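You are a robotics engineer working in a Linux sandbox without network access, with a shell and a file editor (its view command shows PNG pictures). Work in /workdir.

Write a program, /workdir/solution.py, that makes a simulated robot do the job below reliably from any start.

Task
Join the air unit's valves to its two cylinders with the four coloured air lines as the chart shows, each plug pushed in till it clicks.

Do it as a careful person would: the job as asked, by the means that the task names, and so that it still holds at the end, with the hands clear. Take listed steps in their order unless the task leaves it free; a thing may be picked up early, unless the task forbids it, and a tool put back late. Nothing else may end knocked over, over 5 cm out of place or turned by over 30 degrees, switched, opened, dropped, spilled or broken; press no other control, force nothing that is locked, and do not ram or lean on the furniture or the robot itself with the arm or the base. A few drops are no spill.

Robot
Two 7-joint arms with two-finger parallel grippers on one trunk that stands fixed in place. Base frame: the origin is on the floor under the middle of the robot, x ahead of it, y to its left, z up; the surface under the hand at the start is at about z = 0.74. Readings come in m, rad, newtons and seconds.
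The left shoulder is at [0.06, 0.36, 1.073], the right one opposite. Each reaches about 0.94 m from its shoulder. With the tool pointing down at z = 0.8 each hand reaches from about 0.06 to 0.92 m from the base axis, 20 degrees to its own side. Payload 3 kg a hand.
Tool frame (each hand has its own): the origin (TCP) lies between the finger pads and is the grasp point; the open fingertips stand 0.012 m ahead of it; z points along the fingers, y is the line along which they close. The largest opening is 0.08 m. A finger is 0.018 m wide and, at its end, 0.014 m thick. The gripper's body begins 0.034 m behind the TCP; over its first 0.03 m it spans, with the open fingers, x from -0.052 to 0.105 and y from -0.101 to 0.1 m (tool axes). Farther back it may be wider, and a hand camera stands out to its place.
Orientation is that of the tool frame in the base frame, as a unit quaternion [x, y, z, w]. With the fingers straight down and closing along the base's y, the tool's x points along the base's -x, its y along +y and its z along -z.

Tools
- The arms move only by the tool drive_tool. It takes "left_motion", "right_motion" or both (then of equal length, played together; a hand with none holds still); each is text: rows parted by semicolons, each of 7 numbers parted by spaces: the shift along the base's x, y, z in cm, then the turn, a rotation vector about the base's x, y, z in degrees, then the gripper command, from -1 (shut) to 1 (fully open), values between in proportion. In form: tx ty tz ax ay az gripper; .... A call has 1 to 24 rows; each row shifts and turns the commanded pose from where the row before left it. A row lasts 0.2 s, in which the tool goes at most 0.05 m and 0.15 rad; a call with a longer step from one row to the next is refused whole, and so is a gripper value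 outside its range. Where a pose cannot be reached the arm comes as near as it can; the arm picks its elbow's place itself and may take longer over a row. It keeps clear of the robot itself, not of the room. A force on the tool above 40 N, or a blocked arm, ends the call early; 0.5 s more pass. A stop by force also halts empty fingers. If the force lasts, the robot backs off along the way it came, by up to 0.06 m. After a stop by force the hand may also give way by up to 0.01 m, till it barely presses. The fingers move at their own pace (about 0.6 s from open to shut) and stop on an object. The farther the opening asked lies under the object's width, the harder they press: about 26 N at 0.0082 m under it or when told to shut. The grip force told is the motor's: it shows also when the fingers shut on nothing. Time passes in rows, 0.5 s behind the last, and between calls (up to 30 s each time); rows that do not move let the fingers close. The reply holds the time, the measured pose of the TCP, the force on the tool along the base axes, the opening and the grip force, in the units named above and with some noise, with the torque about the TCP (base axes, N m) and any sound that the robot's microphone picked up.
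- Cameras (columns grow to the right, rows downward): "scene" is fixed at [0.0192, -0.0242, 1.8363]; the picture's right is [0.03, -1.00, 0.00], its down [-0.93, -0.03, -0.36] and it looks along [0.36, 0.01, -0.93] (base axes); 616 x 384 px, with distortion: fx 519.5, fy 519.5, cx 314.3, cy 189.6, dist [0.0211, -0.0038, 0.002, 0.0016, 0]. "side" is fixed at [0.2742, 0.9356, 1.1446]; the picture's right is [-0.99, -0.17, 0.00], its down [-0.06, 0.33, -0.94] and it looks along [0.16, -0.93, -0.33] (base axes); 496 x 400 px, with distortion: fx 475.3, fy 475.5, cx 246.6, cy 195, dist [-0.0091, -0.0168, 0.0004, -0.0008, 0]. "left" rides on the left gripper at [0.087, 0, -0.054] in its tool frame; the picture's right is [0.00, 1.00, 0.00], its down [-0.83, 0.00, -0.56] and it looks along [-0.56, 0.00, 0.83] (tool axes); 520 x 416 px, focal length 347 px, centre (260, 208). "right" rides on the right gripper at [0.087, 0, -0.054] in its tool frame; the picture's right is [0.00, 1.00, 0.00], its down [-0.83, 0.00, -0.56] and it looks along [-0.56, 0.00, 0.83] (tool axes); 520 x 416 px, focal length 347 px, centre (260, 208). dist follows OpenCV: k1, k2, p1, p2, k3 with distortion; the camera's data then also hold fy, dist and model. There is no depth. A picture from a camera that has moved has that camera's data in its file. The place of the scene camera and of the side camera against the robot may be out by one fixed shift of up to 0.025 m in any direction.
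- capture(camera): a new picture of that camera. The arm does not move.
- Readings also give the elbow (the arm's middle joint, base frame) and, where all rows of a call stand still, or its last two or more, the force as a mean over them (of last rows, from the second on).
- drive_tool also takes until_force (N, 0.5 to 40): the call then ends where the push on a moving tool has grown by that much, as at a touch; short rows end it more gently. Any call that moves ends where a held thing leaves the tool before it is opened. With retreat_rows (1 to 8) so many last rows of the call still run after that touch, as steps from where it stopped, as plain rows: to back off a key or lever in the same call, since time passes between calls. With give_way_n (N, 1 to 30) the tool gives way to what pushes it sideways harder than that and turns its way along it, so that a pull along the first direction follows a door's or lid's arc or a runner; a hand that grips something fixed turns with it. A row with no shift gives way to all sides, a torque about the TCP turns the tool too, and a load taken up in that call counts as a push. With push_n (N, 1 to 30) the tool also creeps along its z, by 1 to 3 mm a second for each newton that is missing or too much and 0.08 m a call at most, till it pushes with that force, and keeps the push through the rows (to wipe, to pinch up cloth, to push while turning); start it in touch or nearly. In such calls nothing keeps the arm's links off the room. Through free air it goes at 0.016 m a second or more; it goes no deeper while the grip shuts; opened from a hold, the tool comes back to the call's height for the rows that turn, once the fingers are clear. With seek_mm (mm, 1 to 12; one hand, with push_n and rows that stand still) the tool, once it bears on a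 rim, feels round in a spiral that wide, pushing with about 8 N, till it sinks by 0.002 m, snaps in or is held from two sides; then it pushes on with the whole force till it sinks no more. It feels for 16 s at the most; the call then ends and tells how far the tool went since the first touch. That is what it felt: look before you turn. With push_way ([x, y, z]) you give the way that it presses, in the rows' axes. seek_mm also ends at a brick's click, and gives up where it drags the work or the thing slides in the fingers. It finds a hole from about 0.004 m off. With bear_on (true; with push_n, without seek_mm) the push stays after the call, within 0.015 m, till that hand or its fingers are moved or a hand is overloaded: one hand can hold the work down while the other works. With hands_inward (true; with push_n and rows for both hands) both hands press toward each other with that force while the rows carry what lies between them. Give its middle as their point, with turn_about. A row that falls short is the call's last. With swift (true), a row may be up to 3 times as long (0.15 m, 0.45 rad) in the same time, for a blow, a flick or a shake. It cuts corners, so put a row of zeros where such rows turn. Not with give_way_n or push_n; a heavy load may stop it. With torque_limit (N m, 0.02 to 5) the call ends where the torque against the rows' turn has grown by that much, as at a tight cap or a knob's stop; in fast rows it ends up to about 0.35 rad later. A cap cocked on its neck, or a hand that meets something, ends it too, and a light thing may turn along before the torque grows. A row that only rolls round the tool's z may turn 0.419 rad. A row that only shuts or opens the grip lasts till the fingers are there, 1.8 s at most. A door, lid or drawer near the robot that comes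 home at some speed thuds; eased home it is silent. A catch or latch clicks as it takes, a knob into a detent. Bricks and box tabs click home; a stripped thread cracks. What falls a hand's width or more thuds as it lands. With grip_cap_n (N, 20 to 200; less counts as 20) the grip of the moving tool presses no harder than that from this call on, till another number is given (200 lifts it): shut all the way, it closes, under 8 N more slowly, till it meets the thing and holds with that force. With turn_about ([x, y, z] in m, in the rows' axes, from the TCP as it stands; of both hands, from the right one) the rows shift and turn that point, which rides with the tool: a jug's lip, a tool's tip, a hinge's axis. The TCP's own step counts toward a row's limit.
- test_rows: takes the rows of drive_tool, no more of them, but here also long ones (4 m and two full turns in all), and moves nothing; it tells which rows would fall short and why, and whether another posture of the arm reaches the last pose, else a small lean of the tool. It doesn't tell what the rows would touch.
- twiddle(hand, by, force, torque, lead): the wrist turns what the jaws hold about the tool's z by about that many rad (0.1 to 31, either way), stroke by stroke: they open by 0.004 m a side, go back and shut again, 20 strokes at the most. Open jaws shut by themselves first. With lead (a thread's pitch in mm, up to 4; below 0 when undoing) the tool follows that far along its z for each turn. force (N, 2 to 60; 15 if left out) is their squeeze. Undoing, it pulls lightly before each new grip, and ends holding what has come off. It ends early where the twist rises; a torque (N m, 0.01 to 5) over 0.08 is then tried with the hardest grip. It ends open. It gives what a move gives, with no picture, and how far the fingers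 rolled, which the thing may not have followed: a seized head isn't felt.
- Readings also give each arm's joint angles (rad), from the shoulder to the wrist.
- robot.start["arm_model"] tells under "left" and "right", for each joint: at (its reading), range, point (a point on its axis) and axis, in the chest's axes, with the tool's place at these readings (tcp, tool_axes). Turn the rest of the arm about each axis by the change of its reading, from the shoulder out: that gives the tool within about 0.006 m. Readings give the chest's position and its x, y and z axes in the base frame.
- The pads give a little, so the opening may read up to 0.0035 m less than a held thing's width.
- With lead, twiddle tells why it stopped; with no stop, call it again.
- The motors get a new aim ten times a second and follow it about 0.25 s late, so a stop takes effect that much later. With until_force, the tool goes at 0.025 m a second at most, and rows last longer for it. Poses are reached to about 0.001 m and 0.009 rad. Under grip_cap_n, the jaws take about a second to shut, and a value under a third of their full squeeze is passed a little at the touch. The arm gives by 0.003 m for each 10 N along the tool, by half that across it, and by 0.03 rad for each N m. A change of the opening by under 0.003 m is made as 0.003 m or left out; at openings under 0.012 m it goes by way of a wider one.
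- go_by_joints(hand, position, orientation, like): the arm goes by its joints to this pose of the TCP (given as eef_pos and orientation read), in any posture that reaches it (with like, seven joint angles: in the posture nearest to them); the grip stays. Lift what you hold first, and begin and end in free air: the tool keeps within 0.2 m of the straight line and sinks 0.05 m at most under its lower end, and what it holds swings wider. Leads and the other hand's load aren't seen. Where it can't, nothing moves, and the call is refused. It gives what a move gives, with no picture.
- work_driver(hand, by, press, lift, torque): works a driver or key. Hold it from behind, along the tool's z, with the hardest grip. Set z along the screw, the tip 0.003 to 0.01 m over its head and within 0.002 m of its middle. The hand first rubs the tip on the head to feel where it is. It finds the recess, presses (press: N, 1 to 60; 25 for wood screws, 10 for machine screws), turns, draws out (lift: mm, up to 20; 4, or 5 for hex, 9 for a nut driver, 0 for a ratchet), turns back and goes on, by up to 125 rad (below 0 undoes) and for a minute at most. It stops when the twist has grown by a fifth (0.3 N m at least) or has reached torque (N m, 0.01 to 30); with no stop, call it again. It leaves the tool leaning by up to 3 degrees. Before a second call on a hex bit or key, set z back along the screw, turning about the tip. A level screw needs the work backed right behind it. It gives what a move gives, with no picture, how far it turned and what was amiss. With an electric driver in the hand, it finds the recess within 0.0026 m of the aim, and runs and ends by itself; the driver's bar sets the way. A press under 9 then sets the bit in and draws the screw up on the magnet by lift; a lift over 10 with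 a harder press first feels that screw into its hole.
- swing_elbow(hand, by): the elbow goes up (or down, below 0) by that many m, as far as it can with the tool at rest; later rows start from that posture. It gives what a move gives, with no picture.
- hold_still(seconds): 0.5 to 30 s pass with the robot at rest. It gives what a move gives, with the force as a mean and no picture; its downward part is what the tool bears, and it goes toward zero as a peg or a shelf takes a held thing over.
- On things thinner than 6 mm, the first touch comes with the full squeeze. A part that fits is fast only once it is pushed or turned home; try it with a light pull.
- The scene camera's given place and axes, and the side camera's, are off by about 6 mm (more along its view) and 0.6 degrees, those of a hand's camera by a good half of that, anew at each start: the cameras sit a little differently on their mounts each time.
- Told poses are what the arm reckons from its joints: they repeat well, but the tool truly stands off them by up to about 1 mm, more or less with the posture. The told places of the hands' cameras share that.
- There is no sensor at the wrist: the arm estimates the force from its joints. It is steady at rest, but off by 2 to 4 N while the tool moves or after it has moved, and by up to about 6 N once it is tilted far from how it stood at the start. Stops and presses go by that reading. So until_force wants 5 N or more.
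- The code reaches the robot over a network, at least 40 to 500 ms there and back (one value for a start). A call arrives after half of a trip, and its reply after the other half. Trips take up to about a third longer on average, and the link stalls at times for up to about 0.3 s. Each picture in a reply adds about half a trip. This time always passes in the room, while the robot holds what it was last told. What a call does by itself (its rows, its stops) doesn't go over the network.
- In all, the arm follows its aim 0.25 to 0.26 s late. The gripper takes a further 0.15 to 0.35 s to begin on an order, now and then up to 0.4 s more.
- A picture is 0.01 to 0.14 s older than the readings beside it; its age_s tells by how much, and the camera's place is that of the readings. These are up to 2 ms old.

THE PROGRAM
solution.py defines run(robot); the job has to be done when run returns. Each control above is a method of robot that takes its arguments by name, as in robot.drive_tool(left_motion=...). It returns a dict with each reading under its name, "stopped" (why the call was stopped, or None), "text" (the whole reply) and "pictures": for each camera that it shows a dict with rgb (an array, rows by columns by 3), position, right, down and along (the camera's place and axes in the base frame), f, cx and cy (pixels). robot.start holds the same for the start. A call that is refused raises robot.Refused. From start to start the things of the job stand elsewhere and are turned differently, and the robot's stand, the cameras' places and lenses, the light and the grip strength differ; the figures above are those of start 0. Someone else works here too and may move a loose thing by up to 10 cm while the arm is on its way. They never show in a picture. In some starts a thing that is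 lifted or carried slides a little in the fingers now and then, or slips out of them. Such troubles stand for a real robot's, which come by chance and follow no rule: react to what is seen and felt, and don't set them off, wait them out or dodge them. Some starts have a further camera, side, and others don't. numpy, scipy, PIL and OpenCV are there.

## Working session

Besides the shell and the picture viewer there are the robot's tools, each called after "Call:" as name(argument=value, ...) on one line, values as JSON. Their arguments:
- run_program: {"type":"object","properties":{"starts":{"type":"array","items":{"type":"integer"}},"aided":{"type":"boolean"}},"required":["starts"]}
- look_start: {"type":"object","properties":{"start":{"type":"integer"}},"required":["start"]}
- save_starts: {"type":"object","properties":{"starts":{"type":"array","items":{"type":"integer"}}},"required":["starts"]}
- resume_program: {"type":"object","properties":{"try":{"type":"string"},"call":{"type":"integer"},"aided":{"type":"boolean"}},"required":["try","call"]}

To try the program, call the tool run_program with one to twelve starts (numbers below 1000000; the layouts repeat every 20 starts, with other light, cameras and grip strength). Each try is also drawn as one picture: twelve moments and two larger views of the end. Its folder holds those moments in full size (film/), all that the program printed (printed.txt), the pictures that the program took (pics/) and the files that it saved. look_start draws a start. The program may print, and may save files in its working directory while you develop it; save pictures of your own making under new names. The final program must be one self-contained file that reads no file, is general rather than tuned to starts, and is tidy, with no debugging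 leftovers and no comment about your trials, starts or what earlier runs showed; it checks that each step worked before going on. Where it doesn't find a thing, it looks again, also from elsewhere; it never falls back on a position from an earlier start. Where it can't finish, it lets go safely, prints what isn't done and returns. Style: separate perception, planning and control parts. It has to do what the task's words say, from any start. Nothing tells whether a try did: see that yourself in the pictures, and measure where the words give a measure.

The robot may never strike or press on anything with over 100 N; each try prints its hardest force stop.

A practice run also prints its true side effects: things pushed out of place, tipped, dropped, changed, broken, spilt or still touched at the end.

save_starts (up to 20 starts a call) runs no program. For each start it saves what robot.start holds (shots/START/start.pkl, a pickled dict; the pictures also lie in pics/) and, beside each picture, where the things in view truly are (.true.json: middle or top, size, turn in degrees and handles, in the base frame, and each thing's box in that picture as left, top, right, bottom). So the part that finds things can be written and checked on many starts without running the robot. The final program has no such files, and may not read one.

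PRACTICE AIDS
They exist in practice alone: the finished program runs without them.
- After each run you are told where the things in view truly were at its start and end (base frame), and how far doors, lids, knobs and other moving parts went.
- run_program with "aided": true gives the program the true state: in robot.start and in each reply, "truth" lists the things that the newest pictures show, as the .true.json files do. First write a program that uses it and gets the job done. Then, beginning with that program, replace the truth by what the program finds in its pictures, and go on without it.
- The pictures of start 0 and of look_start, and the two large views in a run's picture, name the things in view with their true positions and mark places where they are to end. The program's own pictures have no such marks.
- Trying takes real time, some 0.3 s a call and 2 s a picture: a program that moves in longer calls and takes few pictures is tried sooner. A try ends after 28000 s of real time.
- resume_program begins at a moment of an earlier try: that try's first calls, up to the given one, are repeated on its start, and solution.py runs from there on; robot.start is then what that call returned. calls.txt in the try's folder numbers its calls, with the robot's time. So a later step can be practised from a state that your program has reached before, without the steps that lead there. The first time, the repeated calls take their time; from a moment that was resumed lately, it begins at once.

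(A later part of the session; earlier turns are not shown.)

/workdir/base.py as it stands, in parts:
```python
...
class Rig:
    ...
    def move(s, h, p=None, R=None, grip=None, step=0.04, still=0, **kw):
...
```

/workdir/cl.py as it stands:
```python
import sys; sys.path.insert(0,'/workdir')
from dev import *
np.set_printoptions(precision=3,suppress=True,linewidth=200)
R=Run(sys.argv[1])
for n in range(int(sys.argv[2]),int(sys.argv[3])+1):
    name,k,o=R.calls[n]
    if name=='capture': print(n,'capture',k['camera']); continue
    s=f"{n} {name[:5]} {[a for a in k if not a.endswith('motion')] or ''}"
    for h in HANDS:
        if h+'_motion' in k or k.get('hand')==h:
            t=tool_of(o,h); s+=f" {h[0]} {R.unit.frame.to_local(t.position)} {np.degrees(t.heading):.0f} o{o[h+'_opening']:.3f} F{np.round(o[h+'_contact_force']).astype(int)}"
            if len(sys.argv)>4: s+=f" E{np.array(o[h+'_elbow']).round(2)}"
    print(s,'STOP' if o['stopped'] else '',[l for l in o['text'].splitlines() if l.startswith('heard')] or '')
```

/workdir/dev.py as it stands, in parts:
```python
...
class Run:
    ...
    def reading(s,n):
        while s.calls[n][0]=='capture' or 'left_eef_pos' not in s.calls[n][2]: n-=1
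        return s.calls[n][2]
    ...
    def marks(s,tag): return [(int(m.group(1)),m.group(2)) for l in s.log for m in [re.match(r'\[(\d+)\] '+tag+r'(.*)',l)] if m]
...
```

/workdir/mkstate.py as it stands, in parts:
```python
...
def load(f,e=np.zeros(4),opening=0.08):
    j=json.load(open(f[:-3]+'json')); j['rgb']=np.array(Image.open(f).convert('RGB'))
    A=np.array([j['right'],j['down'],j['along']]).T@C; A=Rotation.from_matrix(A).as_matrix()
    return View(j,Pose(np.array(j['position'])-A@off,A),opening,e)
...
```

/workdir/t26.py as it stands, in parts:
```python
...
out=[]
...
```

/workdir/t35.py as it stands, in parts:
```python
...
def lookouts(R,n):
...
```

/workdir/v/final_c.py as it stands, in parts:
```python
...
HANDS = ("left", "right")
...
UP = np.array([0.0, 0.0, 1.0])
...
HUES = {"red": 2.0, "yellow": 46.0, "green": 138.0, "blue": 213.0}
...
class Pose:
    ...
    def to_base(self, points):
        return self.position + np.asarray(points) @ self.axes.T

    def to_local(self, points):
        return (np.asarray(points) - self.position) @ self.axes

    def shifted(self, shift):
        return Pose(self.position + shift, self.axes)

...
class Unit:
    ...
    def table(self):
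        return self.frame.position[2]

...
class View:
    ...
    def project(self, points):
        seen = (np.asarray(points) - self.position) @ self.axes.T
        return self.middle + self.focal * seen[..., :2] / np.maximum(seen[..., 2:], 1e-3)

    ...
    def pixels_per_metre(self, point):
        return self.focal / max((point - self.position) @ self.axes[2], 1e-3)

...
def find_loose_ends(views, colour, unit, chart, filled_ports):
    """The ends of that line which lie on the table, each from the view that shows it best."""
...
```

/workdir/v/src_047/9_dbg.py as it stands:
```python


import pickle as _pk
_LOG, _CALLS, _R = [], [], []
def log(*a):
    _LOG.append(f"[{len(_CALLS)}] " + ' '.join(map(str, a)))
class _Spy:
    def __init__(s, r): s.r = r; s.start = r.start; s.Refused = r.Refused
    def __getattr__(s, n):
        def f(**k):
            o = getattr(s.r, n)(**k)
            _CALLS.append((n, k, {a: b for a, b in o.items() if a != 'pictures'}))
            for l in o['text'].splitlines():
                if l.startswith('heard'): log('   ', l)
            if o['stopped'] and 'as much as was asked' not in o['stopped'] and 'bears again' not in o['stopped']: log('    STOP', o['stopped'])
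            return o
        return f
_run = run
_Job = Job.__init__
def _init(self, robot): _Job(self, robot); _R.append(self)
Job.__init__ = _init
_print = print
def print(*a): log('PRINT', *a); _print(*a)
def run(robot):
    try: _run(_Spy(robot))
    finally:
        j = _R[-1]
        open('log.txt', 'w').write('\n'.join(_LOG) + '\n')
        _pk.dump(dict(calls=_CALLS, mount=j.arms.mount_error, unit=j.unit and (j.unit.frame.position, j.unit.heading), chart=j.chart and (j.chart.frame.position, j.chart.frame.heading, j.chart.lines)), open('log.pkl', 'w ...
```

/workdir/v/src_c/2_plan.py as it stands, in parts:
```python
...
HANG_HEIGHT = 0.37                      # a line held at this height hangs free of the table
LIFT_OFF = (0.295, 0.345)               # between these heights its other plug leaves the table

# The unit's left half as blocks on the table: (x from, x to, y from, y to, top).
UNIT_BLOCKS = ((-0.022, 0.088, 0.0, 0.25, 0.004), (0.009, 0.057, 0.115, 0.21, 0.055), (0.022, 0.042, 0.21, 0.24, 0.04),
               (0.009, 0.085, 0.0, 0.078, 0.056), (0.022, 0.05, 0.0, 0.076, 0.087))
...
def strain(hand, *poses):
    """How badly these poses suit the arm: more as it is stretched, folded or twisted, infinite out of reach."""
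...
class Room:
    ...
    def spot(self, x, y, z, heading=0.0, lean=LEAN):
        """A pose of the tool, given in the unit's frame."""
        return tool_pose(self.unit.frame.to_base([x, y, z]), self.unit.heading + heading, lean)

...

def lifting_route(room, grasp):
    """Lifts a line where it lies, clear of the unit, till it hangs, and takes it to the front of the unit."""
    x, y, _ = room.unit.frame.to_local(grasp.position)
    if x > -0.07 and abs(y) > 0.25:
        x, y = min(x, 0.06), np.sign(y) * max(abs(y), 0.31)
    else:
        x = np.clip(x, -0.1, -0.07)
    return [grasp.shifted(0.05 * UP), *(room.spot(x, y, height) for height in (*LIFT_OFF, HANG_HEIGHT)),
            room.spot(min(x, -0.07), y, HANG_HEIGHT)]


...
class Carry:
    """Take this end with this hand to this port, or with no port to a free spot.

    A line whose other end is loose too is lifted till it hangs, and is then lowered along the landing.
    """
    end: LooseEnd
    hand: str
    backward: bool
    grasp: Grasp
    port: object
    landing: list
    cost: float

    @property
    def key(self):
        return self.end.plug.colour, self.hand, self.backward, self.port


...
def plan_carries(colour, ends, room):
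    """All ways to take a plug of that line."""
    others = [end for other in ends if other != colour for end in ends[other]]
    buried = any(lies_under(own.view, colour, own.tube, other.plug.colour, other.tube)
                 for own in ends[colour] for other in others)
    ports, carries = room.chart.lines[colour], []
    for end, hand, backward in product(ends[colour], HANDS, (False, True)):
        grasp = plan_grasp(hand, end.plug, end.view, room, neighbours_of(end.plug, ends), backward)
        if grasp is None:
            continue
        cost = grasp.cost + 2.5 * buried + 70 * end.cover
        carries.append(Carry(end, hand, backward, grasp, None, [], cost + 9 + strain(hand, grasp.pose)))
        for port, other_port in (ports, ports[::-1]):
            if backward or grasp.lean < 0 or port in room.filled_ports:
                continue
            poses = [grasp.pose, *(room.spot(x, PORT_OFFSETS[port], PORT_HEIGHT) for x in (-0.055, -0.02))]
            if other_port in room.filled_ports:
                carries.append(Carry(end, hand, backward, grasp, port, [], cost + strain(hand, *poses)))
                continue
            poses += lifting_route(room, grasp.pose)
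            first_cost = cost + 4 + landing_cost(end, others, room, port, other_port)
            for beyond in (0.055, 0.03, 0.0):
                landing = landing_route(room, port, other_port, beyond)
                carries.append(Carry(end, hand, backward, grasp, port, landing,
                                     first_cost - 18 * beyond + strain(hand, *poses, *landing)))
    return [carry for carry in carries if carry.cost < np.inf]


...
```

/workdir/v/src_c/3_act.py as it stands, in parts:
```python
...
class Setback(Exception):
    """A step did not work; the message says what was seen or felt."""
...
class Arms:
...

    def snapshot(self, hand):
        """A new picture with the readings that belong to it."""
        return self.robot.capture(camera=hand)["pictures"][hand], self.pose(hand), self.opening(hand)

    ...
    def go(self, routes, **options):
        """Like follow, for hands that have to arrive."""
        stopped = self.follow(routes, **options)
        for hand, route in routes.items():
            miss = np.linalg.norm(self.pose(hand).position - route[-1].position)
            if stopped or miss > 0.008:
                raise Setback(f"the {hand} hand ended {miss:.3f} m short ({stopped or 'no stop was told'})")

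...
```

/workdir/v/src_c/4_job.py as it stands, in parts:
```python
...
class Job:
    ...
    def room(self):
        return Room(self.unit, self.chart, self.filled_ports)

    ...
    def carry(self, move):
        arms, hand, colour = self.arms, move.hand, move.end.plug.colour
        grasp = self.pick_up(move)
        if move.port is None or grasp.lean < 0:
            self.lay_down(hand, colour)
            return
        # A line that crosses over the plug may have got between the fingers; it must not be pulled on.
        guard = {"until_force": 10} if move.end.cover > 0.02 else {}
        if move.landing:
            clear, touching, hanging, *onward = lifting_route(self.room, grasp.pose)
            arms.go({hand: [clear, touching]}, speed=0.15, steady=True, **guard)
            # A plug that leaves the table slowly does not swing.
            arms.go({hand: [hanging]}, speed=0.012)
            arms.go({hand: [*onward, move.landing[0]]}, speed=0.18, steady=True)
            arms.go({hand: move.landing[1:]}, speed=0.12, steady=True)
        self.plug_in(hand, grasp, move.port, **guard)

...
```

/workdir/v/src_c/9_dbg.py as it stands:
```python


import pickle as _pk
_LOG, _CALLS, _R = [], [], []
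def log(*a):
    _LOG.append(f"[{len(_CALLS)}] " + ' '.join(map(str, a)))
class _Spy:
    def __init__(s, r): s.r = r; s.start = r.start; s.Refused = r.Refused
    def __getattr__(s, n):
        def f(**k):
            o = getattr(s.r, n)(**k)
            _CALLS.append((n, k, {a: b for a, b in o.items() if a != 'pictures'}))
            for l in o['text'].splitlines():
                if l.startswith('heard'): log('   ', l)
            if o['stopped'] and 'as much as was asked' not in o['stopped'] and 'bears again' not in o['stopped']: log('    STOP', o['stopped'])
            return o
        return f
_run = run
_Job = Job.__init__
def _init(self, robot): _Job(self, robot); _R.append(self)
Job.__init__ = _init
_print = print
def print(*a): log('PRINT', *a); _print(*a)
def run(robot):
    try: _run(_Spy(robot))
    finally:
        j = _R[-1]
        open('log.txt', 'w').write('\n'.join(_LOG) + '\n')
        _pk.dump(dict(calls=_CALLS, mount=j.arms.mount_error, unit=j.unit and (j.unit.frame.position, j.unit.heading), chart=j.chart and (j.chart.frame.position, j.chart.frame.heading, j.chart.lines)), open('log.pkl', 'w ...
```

View /workdir/v/m.png

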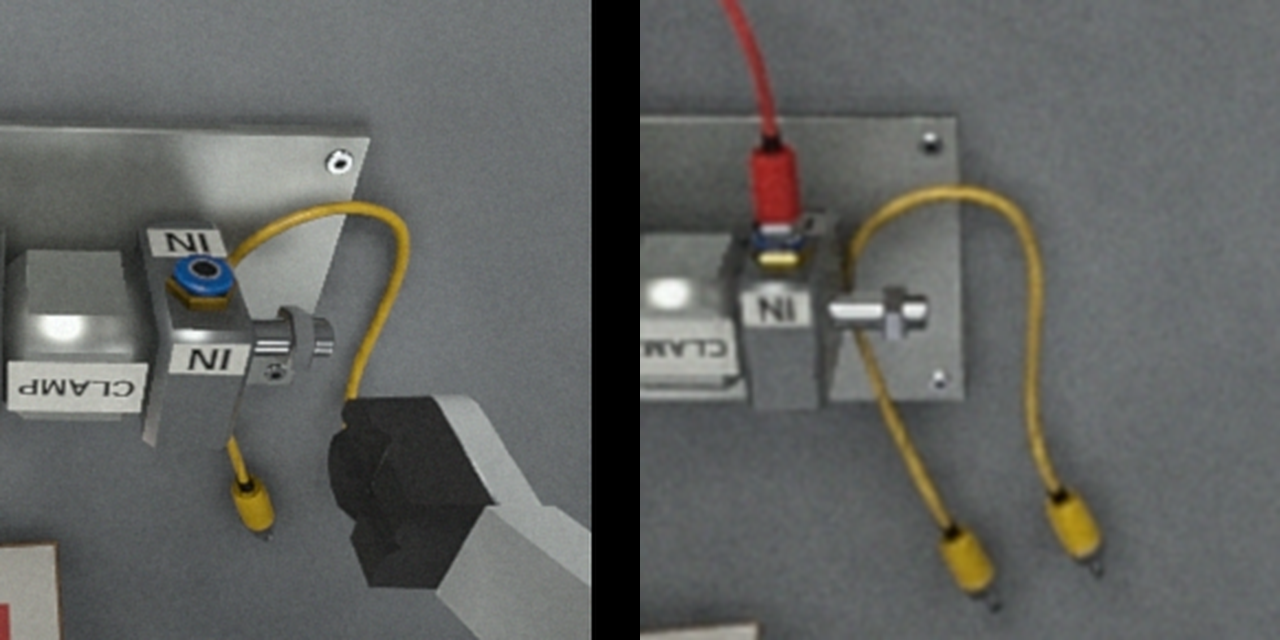

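```bash
cd /workdir; cat > t45.py <<'E'
from t35 import *
from PIL import Image
def one(d):
    R=Run(d); n=R.marks('moves')[0][0]; V=lookouts(R,n+1); out=[]
    for c in HUES:
        E=find_loose_ends(V,c,R.unit,R.chart,set())
        D=[np.linalg.norm(np.abs(R.unit.frame.to_local(e.tube)[:,:2]*[0,1])+R.unit.frame.to_local(e.tube)[:,:2]*[1,0]-[0.032,0.225],axis=1).min() for e in E]
        if D and min(D)<0.07: out.append((int(d.split('start')[1])%20,d[5:],c,np.round(D,3).tolist(),[len(e.tube) for e in E],[R.unit.frame.to_local(e.plug.centre)[:2].round(2).tolist() for e in E]))
    return out
if __name__=='__main__':
    with Pool(2) as P: O=sum(P.map(one,sorted(glob.glob('runs/04[2348]_start*')),1),[])
    for o in sorted(O): print(*o)
E
python3 t45.py; python3 - <<'E'
from dev import *
# downward pull at the end of the two lifting calls, all recorded lifts
rows=[]
for d in sorted(glob.glob('runs/04[2348]_start*')):
    R=Run(d)
    for n in range(2,len(R.calls)):
        c=R.calls[n]
        if c[0]!='drive_tool': continue
        for h in HANDS:
            r=c[2]
            if h+'_motion' in c[1] and 0.01<r[h+'_opening']<0.015:
                p=R.unit.frame.to_local(r[h+'_eef_pos'])
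                if 0.285<p[2]<0.35: rows.append((r[h+'_contact_force'][2],d[5:],n,h,p.round(2).tolist()))
rows.sort(); print(len(rows),np.percentile([r[0] for r in rows],[5,50,95]))
for r in rows[:12]: print(r)
E
```

```text
1 042_start401 blue [0.029, 0.029] [42, 42] [[0.1, -0.34], [0.13, -0.31]]
1 044_start421 blue [0.031, 0.03] [42, 42] [[0.1, -0.34], [0.13, -0.31]]
1 048_start441 blue [0.033, 0.032] [42, 42] [[0.1, -0.35], [0.12, -0.31]]
3 042_start403 blue [0.049, 0.048] [42, 42] [[0.14, -0.27], [0.15, -0.31]]
3 044_start423 blue [0.048, 0.047] [42, 42] [[0.14, -0.27], [0.15, -0.31]]
3 048_start443 blue [0.048, 0.048] [42, 42] [[0.14, -0.27], [0.15, -0.31]]
4 042_start404 blue [0.027, 0.026] [42, 42] [[0.11, -0.31], [0.13, -0.27]]
4 042_start404 red [0.026, 0.026] [42, 42] [[0.14, 0.32], [0.16, 0.28]]
4 043_start404 blue [0.027, 0.027] [42, 42] [[0.11, -0.31], [0.13, -0.27]]
4 043_start404 red [0.026, 0.027] [42, 42] [[0.14, 0.32], [0.16, 0.28]]
4 048_start444 blue [0.028, 0.028] [42, 42] [[0.11, -0.31], [0.13, -0.27]]
4 048_start444 red [0.028, 0.028] [42, 42] [[0.14, 0.32], [0.16, 0.28]]
5 042_start405 blue [0.011, 0.057] [28, 8] [[0.15, -0.26], [0.15, -0.21]]
5 043_start405 blue [0.011, 0.057] [28, 8] [[0.15, -0.26], [0.15, -0.22]]
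5 044_start425 blue [0.011, 0.011] [42, 42] [[0.15, -0.26], [0.16, -0.21]]
5 048_start445 blue [0.012, 0.011] [29, 42] [[0.15, -0.26], [0.15, -0.22]]
6 042_start406 yellow [0.064, 0.064] [42, 42] [[0.15, 0.27], [0.16, 0.31]]
6 043_start406 yellow [0.064, 0.064] [42, 42] [[0.15, 0.27], [0.16, 0.31]]
6 048_start446 yellow [0.061, 0.06] [42, 42] [[0.15, 0.27], [0.16, 0.31]]
7 042_start407 yellow [0.029, 0.03] [42, 42] [[0.09, 0.31], [0.11, 0.27]]
7 043_start407 yellow [0.028, 0.028] [42, 42] [[0.09, 0.31], [0.11, 0.27]]
7 048_start447 yellow [0.03, 0.029] [42, 42] [[0.09, 0.31], [0.11, 0.27]]
8 042_start408 yellow [0.071, 0.07] [42, 42] [[0.15, 0.28], [0.15, 0.32]]
8 043_start408 yellow [0.07, 0.07] [42, 42] [[0.14, 0.28], [0.15, 0.32]]
11 042_start411 blue [0.068, 0.069] [42, 42] [[0.12, -0.27], [0.13, -0.31]]
11 043_start411 blue [0.068, 0.068] [42, 42] [[0.12, -0.26], [0.13, -0.3]]
11 044_start431 blue [0.069, 0.069] [42, 42] [[0.12, -0.27], [0.14, -0.31]]
11 048_start451 blue [0.068, 0.068] [42, 42] [[0.12, -0.26], [0.13, -0.3]]
12 043_start412 yellow [0.01, 0.035] [29, 13] [[0.14, 0.29], [0.16, 0.25]]
12 044_start432 yellow [0.015, 0.031] [29, 13] [[0.14, 0.29], [0.16, 0.25]]
12 048_start452 yellow [0.014, 0.015] [42, 42] [[0.14, 0.29], [0.16, 0.25]]
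13 043_start413 yellow [0.03, 0.03] [42, 42] [[0.12, 0.31], [0.12, 0.26]]
14 043_start414 green [0.056, 0.056] [42, 42] [[0.07, -0.28], [0.07, -0.32]]
14 043_start414 red [0.042, 0.042] [42, 42] [[0.14, 0.36], [0.16, 0.32]]
14 044_start434 green [0.056, 0.056] [42, 42] [[0.07, -0.28], [0.08, -0.32]]
14 044_start434 red [0.044, 0.045] [42, 42] [[0.15, 0.36], [0.16, 0.32]]
17 044_start417 blue [0.027, 0.028] [42, 42] [[0.12, -0.3], [0.15, -0.27]]
18 044_start418 blue [0.025, 0.025] [42, 42] [[0.14, -0.31], [0.14, -0.27]]
18 044_start418 red [0.111, 0.055] [8, 32] [[0.16, 0.28], [0.17, 0.24]]
19 044_start419 blue [0.047, 0.047] [42, 42] [[0.03, -0.32], [0.05, -0.28]]
19 044_start419 yellow [0.033, 0.032] [42, 42] [[0.16, 0.26], [0.17, 0.3]]
587 [-2.77 -1.    1.07]
(-11.3, '048_start452', 181, 'left', [0.06, 0.31, 0.34])
(-10.7, '043_start412', 265, 'left', [0.06, 0.31, 0.34])
(-9.7, '044_start425', 169, 'left', [-0.09, -0.34, 0.29])
(-6.9, '043_start412', 264, 'left', [0.06, 0.31, 0.29])
(-4.2, '044_start432', 302, 'left', [0.06, 0.31, 0.34])
(-3.8, '048_start444', 72, 'left', [-0.05, 0.33, 0.35])
(-3.5, '042_start406', 141, 'left', [-0.09, -0.07, 0.3])
(-3.4, '044_start417', 507, 'right', [-0.1, -0.05, 0.3])
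(-3.4, '048_start443', 145, 'right', [0.0, -0.32, 0.29])
(-3.4, '048_start443', 373, 'right', [-0.1, 0.2, 0.3])
(-3.3, '042_start404', 288, 'left', [-0.04, 0.31, 0.35])
(-3.2, '042_start409', 188, 'right', [-0.08, 0.09, 0.34])
```

```bash
cd /workdir; python3 - <<'E'
from t35 import *
from PIL import Image
ims=[]
for r,side,col in (('048_start445',-1,'blue'),('044_start418',1,'red'),('048_start444',1,'red')):
    R=Run(r); n=R.marks('moves')[0][0]; W=lookouts(R,n+1); V=W[0 if side>0 else 1]
    q=R.unit.frame.to_base([0.06,0.24*side,0.01]); c=V.project(q); s=V.pixels_per_metre(q)*0.125
    im=np.clip(V.rgb*255,0,255).astype(np.uint8)
    im=np.array(Image.fromarray(im).crop((int(c[0]-s),int(c[1]-s),int(c[0]+s),int(c[1]+s))).resize((520,520),Image.LANCZOS))
    for e in find_loose_ends(W,col,R.unit,R.chart,set()):
        for p in (V.project(e.tube)-[int(c[0]-s),int(c[1]-s)]+0.5)*260/s: cv2.circle(im,(int(p[0]),int(p[1])),2,(255,0,255),-1)
    ims.append(im)
Image.fromarray(np.hstack(ims)).save('v/m.png')
E
grep -E "PRINT|moves|grasp|pinch" runs/044_start418/log.txt | cut -c1-170 | head -30
```

```text
[14] moves [('green', 'right', False, 5, 3.8), ('blue', 'right', False, 2, 4.1), ('green', 'right', False, 5, 4.3), ('green', 'right', False, 6, 4.5)]
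[16] grasp green moved [-1.2 -2.1] skew 0 lean 6 open 0.026 cost 0.0 clear 0.0361 room 0.0076 cover 0.0
[40] moves [('green', 'left', False, 6, 1.1), ('green', 'right', False, 6, 1.8), ('blue', 'right', False, 2, 4.1), ('blue', 'right', False, 2, 4.5)]
[43] grasp green moved [-1.1  0.1] skew 0 lean 6 open 0.026 cost 0.0 clear 0.0352 room inf cover 0.0
[64] moves [('blue', 'right', False, 2, 4.1), ('blue', 'right', False, 2, 4.5), ('blue', 'right', False, 2, 5.0), ('blue', 'right', False, 1, 5.5)]
[66] grasp blue moved [-1.6 -2.3] skew 0 lean 6 open 0.026 cost 0.0 clear 0.0255 room 0.0075 cover 0.0
[91] moves [('blue', 'right', False, 1, 0.9), ('blue', 'left', False, 1, 1.9), ('blue', 'left', True, None, 9.6), ('blue', 'right', False, None, 9.9)]
[94] grasp blue moved [0.6 1.8] skew 0 lean 6 open 0.026 cost 0.0 clear 0.0359 room inf cover 0.0
[115] moves [('red', 'left', False, 0, 4.6), ('red', 'right', False, 0, 5.0), ('red', 'left', False, 0, 5.0), ('red', 'left', False, 3, 5.3)]
[117] grasp red moved [-0.6  2.9] skew 0 lean 6 open 0.026 cost 0.0 clear 0.018 room 0.0077 cover 0.0
[123] PRINT FORCED DROP red [0.06  0.31  0.334]
[125] PRINT Setback: the left hand ended 0.011 m short (forced drop)
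[137] moves [('red', 'left', False, 3, 10.4), ('yellow', 'left', False, 4, 11.1), ('red', 'left', False, 3, 10.9), ('red', 'left', 3, 11.0)]
[139] grasp red moved [-1.3  1.7] skew 36 lean 6 open 0.042 cost 1.74 clear 0.042 room 0.0201 cover 0.077
[161] PRINT Setback: the red plug did not click into 1B
[180] moves [('red', 'right', False, 3, 3.0), ('red', 'right', False, 3, 3.4), ('red', 'right', False, 3, 3.9), ('red', 'left', False, 3, 2.8)]
[182] grasp red moved [-0.4 -0.5] skew 0 lean 6 open 0.026 cost 0.0 clear 0.0863 room inf cover 0.0
[207] moves [('red', 'right', False, 0, 1.0), ('red', 'left', False, 0, 2.7), ('yellow', 'left', False, 4, 4.5), ('yellow', 'left', False, 4, 4.9)]
[210] grasp red moved [1.1 2.1] skew 0 lean 6 open 0.026 cost 0.0 clear 0.0145 room inf cover 0.0
[231] moves [('yellow', 'left', False, 4, 4.5), ('yellow', 'left', False, 4, 4.9), ('yellow', 'left', False, 4, 5.4), ('yellow', 'left', False, 7, 5.7)]
[233] grasp yellow moved [-0.1  3.6] skew 0 lean 6 open 0.026 cost 0.0 clear 0.0439 room 0.0349 cover 0.0
[240] PRINT FORCED DROP yellow [-0.038  0.334  0.37 ]
[242] PRINT Setback: the left hand ended 0.586 m short (forced drop)
[254] moves [('yellow', 'left', False, 4, 5.6), ('yellow', 'left', False, 7, 6.5), ('yellow', 'left', False, 4, 6.0), ('yellow', 'left', False, 7, 7.0)]
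[256] grasp yellow moved [0.4 3.2] skew 0 lean 6 open 0.021 cost 1.11 clear 0.08 room 0.0022 cover 0.0
[261] PRINT FORCED DROP yellow [-0.061  0.354  0.126]
[263] PRINT Setback: the left hand ended 0.169 m short (forced drop)
[277] moves [('yellow', 'right', False, 4, 5.9), ('yellow', 'right', False, 4, 6.4), ('yellow', 'left', False, 7, 6.1), ('yellow', 'right', False, 4, 6.9)]
[281] grasp yellow moved [-0.4  4. ] skew -12 lean 6 open 0.03 cost 0.21 clear 0.0725 room 0.0125 cover 0.0
[307] moves [('yellow', 'left', False, 7, 1.2), ('yellow', 'right', False, 7, 3.2), ('yellow', 'left', False, None, 10.1), ('yellow', 'left', True, None, 10.6)]
```

View /workdir/v/m.png

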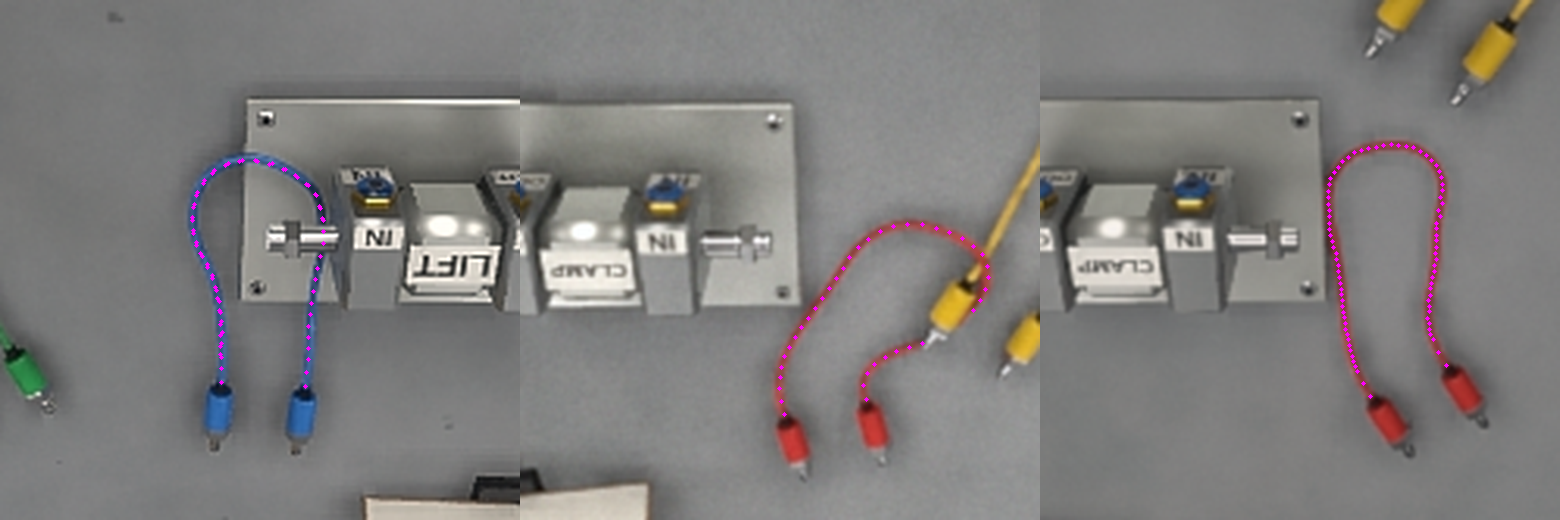

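```bash
cd /workdir; python3 - <<'E'
from dev import *
for d in sorted(glob.glob('runs/0[1-4]*_start*')):
    if not os.path.exists(d+'/log.txt') or not os.path.exists(d+'/log.pkl'): continue
    try: R=Run(d)
    except Exception: continue
    for n,t in R.marks('PRINT'):
        if 'left the tool' not in t: continue
        h='left' if 'left hand' in t else 'right'; L=lambda k:R.unit.frame.to_local(R.reading(k)[h+'_eef_pos']).round(3).tolist()
        g=[m for m,_ in R.marks('down') if m<n][-1]
        print(d[5:],n,h,'grasp',L(g),'from',L(n-1),'F',R.reading(n-1)[h+'_contact_force'],'lost at',L(n),'dt since grip',round(R.reading(n)['time']-R.reading(g+1)['time'],1),'calls',n-g-1)
E
```

```text
011_start0 48 right grasp [-0.098, -0.154, 0.014] from [-0.098, -0.154, 0.014] F [0.5, 1.9, 1.9] lost at [-0.089, -0.148, 0.075] dt since grip 0.0 calls 0
019_start116 71 left grasp [-0.045, 0.32, 0.015] from [-0.045, 0.319, 0.015] F [0.9, 1.0, -1.0] lost at [-0.046, 0.319, 0.209] dt since grip 2.7 calls 1
021_start216 74 left grasp [-0.146, -0.168, 0.015] from [-0.146, -0.168, 0.015] F [-0.2, -0.1, 0.7] lost at [-0.125, -0.159, 0.075] dt since grip 1.5 calls 1
022_start220 221 left grasp [0.144, 0.406, 0.015] from [0.144, 0.406, 0.015] F [-1.0, 2.2, 0.1] lost at [0.122, 0.405, 0.125] dt since grip 2.3 calls 1
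022_start226 94 left grasp [-0.145, 0.197, 0.016] from [-0.145, 0.197, 0.016] F [-0.5, 1.0, 0.6] lost at [-0.132, 0.198, 0.074] dt since grip 1.5 calls 1
023_start24 67 left grasp [-0.122, 0.188, 0.015] from [-0.122, 0.188, 0.015] F [0.8, 1.2, -0.3] lost at [-0.113, 0.189, 0.163] dt since grip 2.6 calls 1
023_start27 68 left grasp [-0.137, -0.163, 0.014] from [-0.137, -0.163, 0.016] F [1.5, 1.1, 0.7] lost at [-0.128, -0.158, 0.075] dt since grip 1.3 calls 1
042_start410 98 right grasp [-0.104, -0.369, 0.015] from [-0.104, -0.369, 0.015] F [2.1, 3.6, -0.1] lost at [-0.103, -0.369, 0.132] dt since grip 2.0 calls 1
042_start410 216 right grasp [-0.113, -0.023, 0.015] from [-0.113, -0.023, 0.015] F [1.8, 1.4, 1.1] lost at [-0.107, -0.026, 0.075] dt since grip 1.2 calls 1
042_start410 259 left grasp [0.053, 0.367, 0.015] from [0.053, 0.367, 0.015] F [-0.2, 0.6, 0.7] lost at [0.053, 0.367, 0.176] dt since grip 2.3 calls 1
043_start407 247 left grasp [-0.168, -0.237, 0.015] from [-0.168, -0.237, 0.015] F [1.0, 1.0, 0.1] lost at [-0.128, -0.238, 0.203] dt since grip 2.8 calls 1
043_start412 266 left grasp [0.14, 0.289, 0.016] from [0.06, 0.31, 0.344] F [-1.7, -1.8, -10.7] lost at [-0.057, 0.27, 0.373] dt since grip 11.6 calls 3
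044_start417 95 left grasp [-0.125, 0.131, 0.015] from [-0.126, 0.132, 0.015] F [0.7, 1.2, 1.9] lost at [-0.079, 0.128, 0.075] dt since grip 2.2 calls 1
044_start432 21 right grasp [0.114, -0.398, 0.015] from [0.114, -0.398, 0.015] F [0.3, 0.2, 1.4] lost at [0.102, -0.399, 0.111] dt since grip 2.0 calls 1
044_start432 303 left grasp [0.141, 0.287, 0.014] from [0.06, 0.31, 0.344] F [0.3, 0.6, -4.2] lost at [-0.061, 0.263, 0.372] dt since grip 12.7 calls 3
048_start444 161 right grasp [-0.026, -0.279, 0.015] from [-0.026, -0.279, 0.015] F [-0.2, 0.1, 0.6] lost at [-0.025, -0.298, 0.204] dt since grip 2.9 calls 1
048_start446 215 left grasp [0.162, 0.312, 0.015] from [0.162, 0.312, 0.015] F [0.4, -1.5, 0.5] lost at [0.113, 0.313, 0.175] dt since grip 2.7 calls 1
```

```bash
cd /workdir; python3 - <<'E'
def sub(f,a,b):
    s=open(f).read(); assert s.count(a)==1,(f,a,s.count(a)); open(f,'w').write(s.replace(a,b))
sub('src/2_plan.py','''
# The unit's left half as blocks''','''ROD = np.array([0.032, 0.225])          # in the unit's frame: the middle of the left cylinder's piston rod

# The unit's left half as blocks''')
sub('src/2_plan.py','''def lifting_route(room, grasp):
    """Lifts a line where it lies, clear of the unit, till it hangs, and takes it to the front of the unit."""
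    x, y, _ = room.unit.frame.to_local(grasp.position)
    if x > -0.07 and abs(y) > 0.25:
        x, y = min(x, 0.06), np.sign(y) * max(abs(y), 0.31)
    else:
        x = np.clip(x, -0.1, -0.07)
    return [grasp.shifted(0.05 * UP), *(room.spot(x, y, height) for height in (*LIFT_OFF, HANG_HEIGHT)),
            room.spot(min(x, -0.07), y, HANG_HEIGHT)]
''','''def rod_side(room, ends):
    """The side of the unit, 1 or -1, where this line runs under a piston rod or out of sight beside one; else 0."""
    for end, side in product(ends, (1, -1)):
        distances = np.linalg.norm(room.unit.frame.to_local(end.tube)[:, :2] - ROD * [1, side], axis=1)
        if distances.min() < 0.02 or distances[-1] < 0.06:
            return side
    return 0


def lifting_route(room, grasp, under_rod):
    """Lifts a line where it lies, clear of the unit, till it hangs, and takes it to the front of the unit.

    From under a rod it is first drawn out sideways, low over the table.
    """
    x, y, _ = room.unit.frame.to_local(grasp.position)
    low = [grasp.shifted(0.05 * UP)]
    if under_rod:
        x, y = np.clip(x, -0.07, 0.06), 0.47 * under_rod
        low.append(room.spot(x, y, 0.06))
    elif x > -0.07 and abs(y) > 0.25:
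        x, y = min(x, 0.06), np.sign(y) * max(abs(y), 0.31)
    else:
        x = np.clip(x, -0.1, -0.07)
    return [*low, *(room.spot(x, y, height) for height in (*LIFT_OFF, HANG_HEIGHT)),
            room.spot(min(x, -0.07), y, HANG_HEIGHT)]
''')
sub('src/2_plan.py','''    A line whose other end is loose too is lifted till it hangs, and is then lowered along the landing.
    """
    end: LooseEnd
    hand: str
    backward: bool
    grasp: Grasp
    port: object
    landing: list
    cost: float
''','''    A line whose other end is loose too is lifted till it hangs, and is then lowered along the landing.
    """
    end: LooseEnd
    hand: str
    backward: bool
    grasp: Grasp
    port: object
    cost: float
    under_rod: int = 0
    landing: list = None
''')
sub('src/2_plan.py','''    ports, carries = room.chart.lines[colour], []
''','''    ports, under_rod, carries = room.chart.lines[colour], rod_side(room, ends[colour]), []
''')
sub('src/2_plan.py','''        cost = grasp.cost + 2.5 * buried + 70 * end.cover
        carries.append(Carry(end, hand, backward, grasp, None, [], cost + 9 + strain(hand, grasp.pose)))''',
'''        cost = grasp.cost + 2.5 * buried + 2 * abs(under_rod) + 70 * end.cover
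        carries.append(Carry(end, hand, backward, grasp, None, cost + 9 + strain(hand, grasp.pose)))''')
sub('src/2_plan.py','''grasp, port, [], cost + strain(hand, *poses)))''','''grasp, port, cost + strain(hand, *poses), under_rod))''')
sub('src/2_plan.py','''lifting_route(room, grasp.pose)
''','''lifting_route(room, grasp.pose, under_rod)
''')
sub('src/2_plan.py','''                carries.append(Carry(end, hand, backward, grasp, port, landing,
                                     first_cost - 18 * beyond + strain(hand, *poses, *landing)))''',
'''                carries.append(Carry(end, hand, backward, grasp, port,
                                     first_cost - 18 * beyond + strain(hand, *poses, *landing), under_rod, landing))''')
sub('src/4_job.py','''        # A line that crosses over the plug may have got between the fingers; it must not be pulled on.
        guard = {"until_force": 10} if move.end.cover > 0.02 else {}
        if move.landing:
            clear, touching, hanging, *onward = lifting_route(self.room, grasp.pose)
            arms.go({hand: [clear, touching]}, speed=0.15, steady=True, **guard)
            # A plug that leaves the table slowly does not swing.
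            arms.go({hand: [hanging]}, speed=0.012)
            arms.go({hand: [*onward, move.landing[0]]}, speed=0.18, steady=True)
''','''        # The tube may catch on a rod, or a line that crosses over the plug may have got between the fingers.
        guard = {"until_force": 10} if move.under_rod or move.end.cover > 0.02 else {}
        if move.landing:
            *rising, hanging, high, in_front = lifting_route(self.room, grasp.pose, move.under_rod)
            arms.go({hand: rising}, speed=0.15, steady=True, **guard)
            # A plug that leaves the table slowly does not swing, and one that is caught is felt in time.
            for pose, speed in ((hanging, 0.012), (high, 0.025)):
                arms.go({hand: [pose]}, speed=speed, until_force=8)
                if arms.load(hand) > 7:
                    raise Setback(f"something holds the {colour} line down")
            arms.go({hand: [in_front, move.landing[0]]}, speed=0.18, steady=True)
''')
sub('src/3_act.py','''    def snapshot(self, hand):''','''    def load(self, hand):
        """The force that pulls the tool down."""
        return -self.reading[f"{hand}_contact_force"][2]

    def snapshot(self, hand):''')
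E
python3 mkres.py runs/044_start432 0,1,2,3,5,6 8; python3 cl.py 044_start432 288 296 | cut -c1-150
```

```text
288 drive ['until_force'] r [-0.019 -0.057  0.369] 1 o0.080 F[-1  2  0]  
289 drive  r [-0.01  -0.057  0.15 ] 0 o0.080 F[0 1 1]  
290 capture right
291 drive  l [-0.14  0.28  0.39] 0 o0.080 F[1 0 0] r [-0.14  -0.279  0.39 ] 0 o0.080 F[-1  1 -1]  
292 capture left
293 capture right
294 swing ['hand', 'by'] r [-0.139 -0.28   0.391] 0 o0.080 F[-1  1  0]  
295 drive  l [0.138 0.288 0.105] -0 o0.040 F[0 1 1] r [-0.12  -0.52   0.369] 0 o0.080 F[-1  1  0]  
296 capture left
```

Call:
resume_program(try="044_start432", call=290, aided=true)

```text
start 432: the program ran to its end; ended at 908 s after 81 calls; force stops 0; side effects: none; picture: runs/051_start432/film.png
truly, at the start (base frame, m): blue air line middle [0.301, -0.396, 0.743]; blue tube plug middle [0.391, -0.36, 0.747], turned -81.0 degrees; blue tube plug middle [0.398, -0.403, 0.747], turned -81.0 degrees; red air line middle [0.397, 0.307, 0.743]; red tube plug middle [0.473, 0.369, 0.747], turned -64.0 degrees; red tube plug middle [0.492, 0.33, 0.747], turned -64.0 degrees; yellow air line middle [0.507, 0.186, 0.747]; yellow tube plug middle [0.589, 0.231, 0.747], turned -67.0 degrees; yellow tube plug middle [0.607, 0.19, 0.747], turned -67.0 degrees; green air line middle [0.501, -0.528, 0.743]; green tube plug middle [0.564, -0.454, 0.747], turned -54.0 degrees; green tube plug middle [0.59, -0.489, 0.747], turned -54.0 degrees; air line chart middle [0.728, -0.097, 0.875], turned -84.0 degrees; levelling foot middle [0.858, -0.471, 0.775], turned -87.0 degrees; levelling foot middle [0.861, -0.531, 0.775], turned -87.0 degrees; spare mount bin middle [0.89, -0.5,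 0.775], turned -88.0 degrees
truly, at the end (base frame, m): blue air line middle [0.341, 0.033, 0.76]; blue tube plug middle [0.432, 0.068, 0.782], turned -90.0 degrees; blue tube plug middle [0.431, -0.003, 0.782], turned -90.0 degrees; red air line middle [0.348, 0.048, 0.766]; red tube plug middle [0.432, 0.136, 0.782], turned -90.0 degrees; red tube plug middle [0.431, -0.041, 0.782], turned -90.0 degrees; yellow air line middle [0.348, -0.171, 0.765]; yellow tube plug middle [0.431, -0.079, 0.782], turned -90.0 degrees; yellow tube plug middle [0.431, -0.256, 0.782], turned -90.0 degrees; green air line middle [0.341, -0.155, 0.76]; green tube plug middle [0.431, -0.117, 0.782], turned -90.0 degrees; green tube plug middle [0.431, -0.188, 0.782], turned -90.0 degrees
All four lines are joined as the chart shows.
```

```bash
cd /workdir && ls && ls src v | head -80 && cat build.sh && wc -l src/* && python3 cl.py 051_start432 1 30
```

```text
__pycache__
base.py
build.sh
cl.py
crop.py
dev.py
exp1.py
exp2.py
exp3.py
exp4.py
exp5.py
expA.py
expB.py
expH.py
expL.py
expR.py
expS.py
fing.py
geo.py
lay.py
m1.py
mkex2.py
mkexp.sh
mkres.py
mkstate.py
mont.py
padfit.py
pics
pm.py
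rep.py
runs
shots
show.py
solution.py
src
st1.py
start0
stress.py
t1.py
t10.py
t11.py
t12.py
t13.py
t14.py
t15.py
t16.py
t17.py
t18.py
t19.py
t2.py
t20.py
t21.py
t22.py
t23.py
t24.py
t25.py
t26.py
t27.py
t28.py
t29.py
t3.py
t30.py
t31.py
t32.py
t33.py
t34.py
t35.py
t36.py
t37.py
t38.py
t39.py
t4.py
t40.py
t41.py
t42.py
t43.py
t44.py
t45.py
t5.py
t6.py
t7.py
t8.py
t9.py
tr.py
v
src:
0_head.py
1_see.py
2_plan.py
3_act.py
4_job.py
9_dbg.py

v:
a.png
b.png
c.png
final_a.py
final_b.py
final_c.py
held.pkl
held2.pkl
held3.pkl
m.png
m1.png
pad.pkl
seated.pkl
solution_014.py
solution_dbg_011.py
src_011
src_014
src_019
src_023
src_026
src_047
src_b
src_c
tab.txt
tip.pkl
truth.json
units.json
#!/bin/bash
# build.sh dbg | final
cd /workdir
if [ "$1" = final ]; then cat src/[0-4]_*.py | grep -v -E '^\s*log\(' > solution.py; else cat src/[0-4]_*.py src/9_dbg.py > solution.py; fi
python3 -m py_compile solution.py && wc -l solution.py
  157 src/0_head.py
  555 src/1_see.py
  421 src/2_plan.py
  130 src/3_act.py
  393 src/4_job.py
   29 src/9_dbg.py
 1685 total
1 drive  l [-0.141  0.28   0.389] 0 o0.080 F[1 1 0] r [-0.139 -0.279  0.39 ] 0 o0.080 F[-1  1 -1]  
2 capture left
3 capture right
4 swing ['hand', 'by'] r [-0.14 -0.28  0.39] 0 o0.080 F[-1  2  1]  
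5 drive  l [0.158 0.249 0.107] -13 o0.040 F[1 2 1] r [-0.12  -0.519  0.37 ] 0 o0.080 F[-1  1  1]  
6 capture left
7 drive  l [0.161 0.247 0.041] -13 o0.043 F[2 2 1]  
8 drive ['until_force'] l [0.162 0.249 0.02 ] -13 o0.043 F[1 2 1]  
9 drive ['until_force'] l [0.161 0.249 0.016] -13 o0.043 F[2 2 1]  
10 drive  l [0.161 0.249 0.016] -13 o0.013 F[2 2 1]  
11 drive ['until_force'] l [0.06  0.47  0.295] 0 o0.013 F[1 0 1]  
12 drive ['until_force'] l [0.06  0.47  0.346] 0 o0.013 F[0 1 0]  
13 drive ['until_force'] l [0.06  0.47  0.369] 0 o0.013 F[ 2  0 -1]  
14 drive  l [-0.075  0.036  0.37 ] 0 o0.013 F[1 1 0]  
15 drive  l [-0.14  -0.197  0.095] 0 o0.013 F[1 1 1]  
16 drive ['until_force'] l [-0.055 -0.196  0.075] 0 o0.013 F[0 2 0]  
17 capture left
18 drive  l [-0.04  -0.196  0.049] 0 o0.013 F[0 2 2]  
19 drive ['until_force'] l [-0.028 -0.196  0.049] 0 o0.013 F[0 0 1] STOP 
20 drive ['push_n', 'push_way', 'seek_mm'] l [-0.022 -0.197  0.052] 2 o0.013 F[-1  1  0] STOP ['heard: snap']
21 drive  l [-0.021 -0.197  0.052] 2 o0.024 F[0 1 0]  
22 drive ['until_force'] l [-0.021 -0.197  0.09 ] 2 o0.024 F[1 1 0]  
23 drive  l [-0.021 -0.197  0.09 ] 2 o0.080 F[1 1 0]  
24 drive ['until_force'] l [-0.022 -0.197  0.208] 2 o0.080 F[1 1 0]  
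25 drive ['until_force'] l [-0.021 -0.197  0.325] 2 o0.080 F[0 1 0]  
26 drive ['until_force'] l [-0.02  -0.197  0.369] 2 o0.080 F[1 1 0]  
27 drive  l [-0.011 -0.196  0.15 ] 1 o0.080 F[1 2 1]  
28 capture left
29 drive  l [-0.14   0.28   0.389] 0 o0.080 F[1 0 0]  
30 drive  r [-0.141 -0.28   0.39 ] 0 o0.080 F[0 1 0]  
```

```bash
cd /workdir && diff -r v/src_c src
```

```text
diff -r v/src_c/2_plan.py src/2_plan.py
16a17
> ROD = np.array([0.032, 0.225])          # in the unit's frame: the middle of the left cylinder's piston rod
197,198c198,211
< def lifting_route(room, grasp):
<     """Lifts a line where it lies, clear of the unit, till it hangs, and takes it to the front of the unit."""
---
> def rod_side(room, ends):
>     """The side of the unit, 1 or -1, where this line runs under a piston rod or out of sight beside one; else 0."""
>     for end, side in product(ends, (1, -1)):
>         distances = np.linalg.norm(room.unit.frame.to_local(end.tube)[:, :2] - ROD * [1, side], axis=1)
>         if distances.min() < 0.02 or distances[-1] < 0.06:
>             return side
>     return 0
> 
> 
> def lifting_route(room, grasp, under_rod):
>     """Lifts a line where it lies, clear of the unit, till it hangs, and takes it to the front of the unit.
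> 
>     From under a rod it is first drawn out sideways, low over the table.
>     """
200c213,217
<     if x > -0.07 and abs(y) > 0.25:
---
>     low = [grasp.shifted(0.05 * UP)]
>     if under_rod:
>         x, y = np.clip(x, -0.07, 0.06), 0.47 * under_rod
>         low.append(room.spot(x, y, 0.06))
>     elif x > -0.07 and abs(y) > 0.25:
204c221
<     return [grasp.shifted(0.05 * UP), *(room.spot(x, y, height) for height in (*LIFT_OFF, HANG_HEIGHT)),
---
>     return [*low, *(room.spot(x, y, height) for height in (*LIFT_OFF, HANG_HEIGHT)),
277d293
<     landing: list
278a295,296
>     under_rod: int = 0
>     landing: list = None
305c323
<     ports, carries = room.chart.lines[colour], []
---
>     ports, under_rod, carries = room.chart.lines[colour], rod_side(room, ends[colour]), []
310,311c328,329
<         cost = grasp.cost + 2.5 * buried + 70 * end.cover
<         carries.append(Carry(end, hand, backward, grasp, None, [], cost + 9 + strain(hand, grasp.pose)))
---
>         cost = grasp.cost + 2.5 * buried + 2 * abs(under_rod) + 70 * end.cover
>         carries.append(Carry(end, hand, backward, grasp, None, cost + 9 + strain(hand, grasp.pose)))
317c335
<                 carries.append(Carry(end, hand, backward, grasp, port, [], cost + strain(hand, *poses)))
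---
>                 carries.append(Carry(end, hand, backward, grasp, port, cost + strain(hand, *poses), under_rod))
319c337
<             poses += lifting_route(room, grasp.pose)
---
>             poses += lifting_route(room, grasp.pose, under_rod)
323,324c341,342
<                 carries.append(Carry(end, hand, backward, grasp, port, landing,
<                                      first_cost - 18 * beyond + strain(hand, *poses, *landing)))
---
>                 carries.append(Carry(end, hand, backward, grasp, port,
>                                      first_cost - 18 * beyond + strain(hand, *poses, *landing), under_rod, landing))
diff -r v/src_c/3_act.py src/3_act.py
46a47,50
>     def load(self, hand):
>         """The force that pulls the tool down."""
>         return -self.reading[f"{hand}_contact_force"][2]
> 
diff -r v/src_c/4_job.py src/4_job.py
205,206c205,206
<         # A line that crosses over the plug may have got between the fingers; it must not be pulled on.
<         guard = {"until_force": 10} if move.end.cover > 0.02 else {}
---
>         # The tube may catch on a rod, or a line that crosses over the plug may have got between the fingers.
>         guard = {"until_force": 10} if move.under_rod or move.end.cover > 0.02 else {}
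208,212c208,215
<             clear, touching, hanging, *onward = lifting_route(self.room, grasp.pose)
<             arms.go({hand: [clear, touching]}, speed=0.15, steady=True, **guard)
<             # A plug that leaves the table slowly does not swing.
<             arms.go({hand: [hanging]}, speed=0.012)
<             arms.go({hand: [*onward, move.landing[0]]}, speed=0.18, steady=True)
---
>             *rising, hanging, high, in_front = lifting_route(self.room, grasp.pose, move.under_rod)
>             arms.go({hand: rising}, speed=0.15, steady=True, **guard)
>             # A plug that leaves the table slowly does not swing, and one that is caught is felt in time.
>             for pose, speed in ((hanging, 0.012), (high, 0.025)):
>                 arms.go({hand: [pose]}, speed=speed, until_force=8)
>                 if arms.load(hand) > 7:
>                     raise Setback(f"something holds the {colour} line down")
>             arms.go({hand: [in_front, move.landing[0]]}, speed=0.18, steady=True)
```

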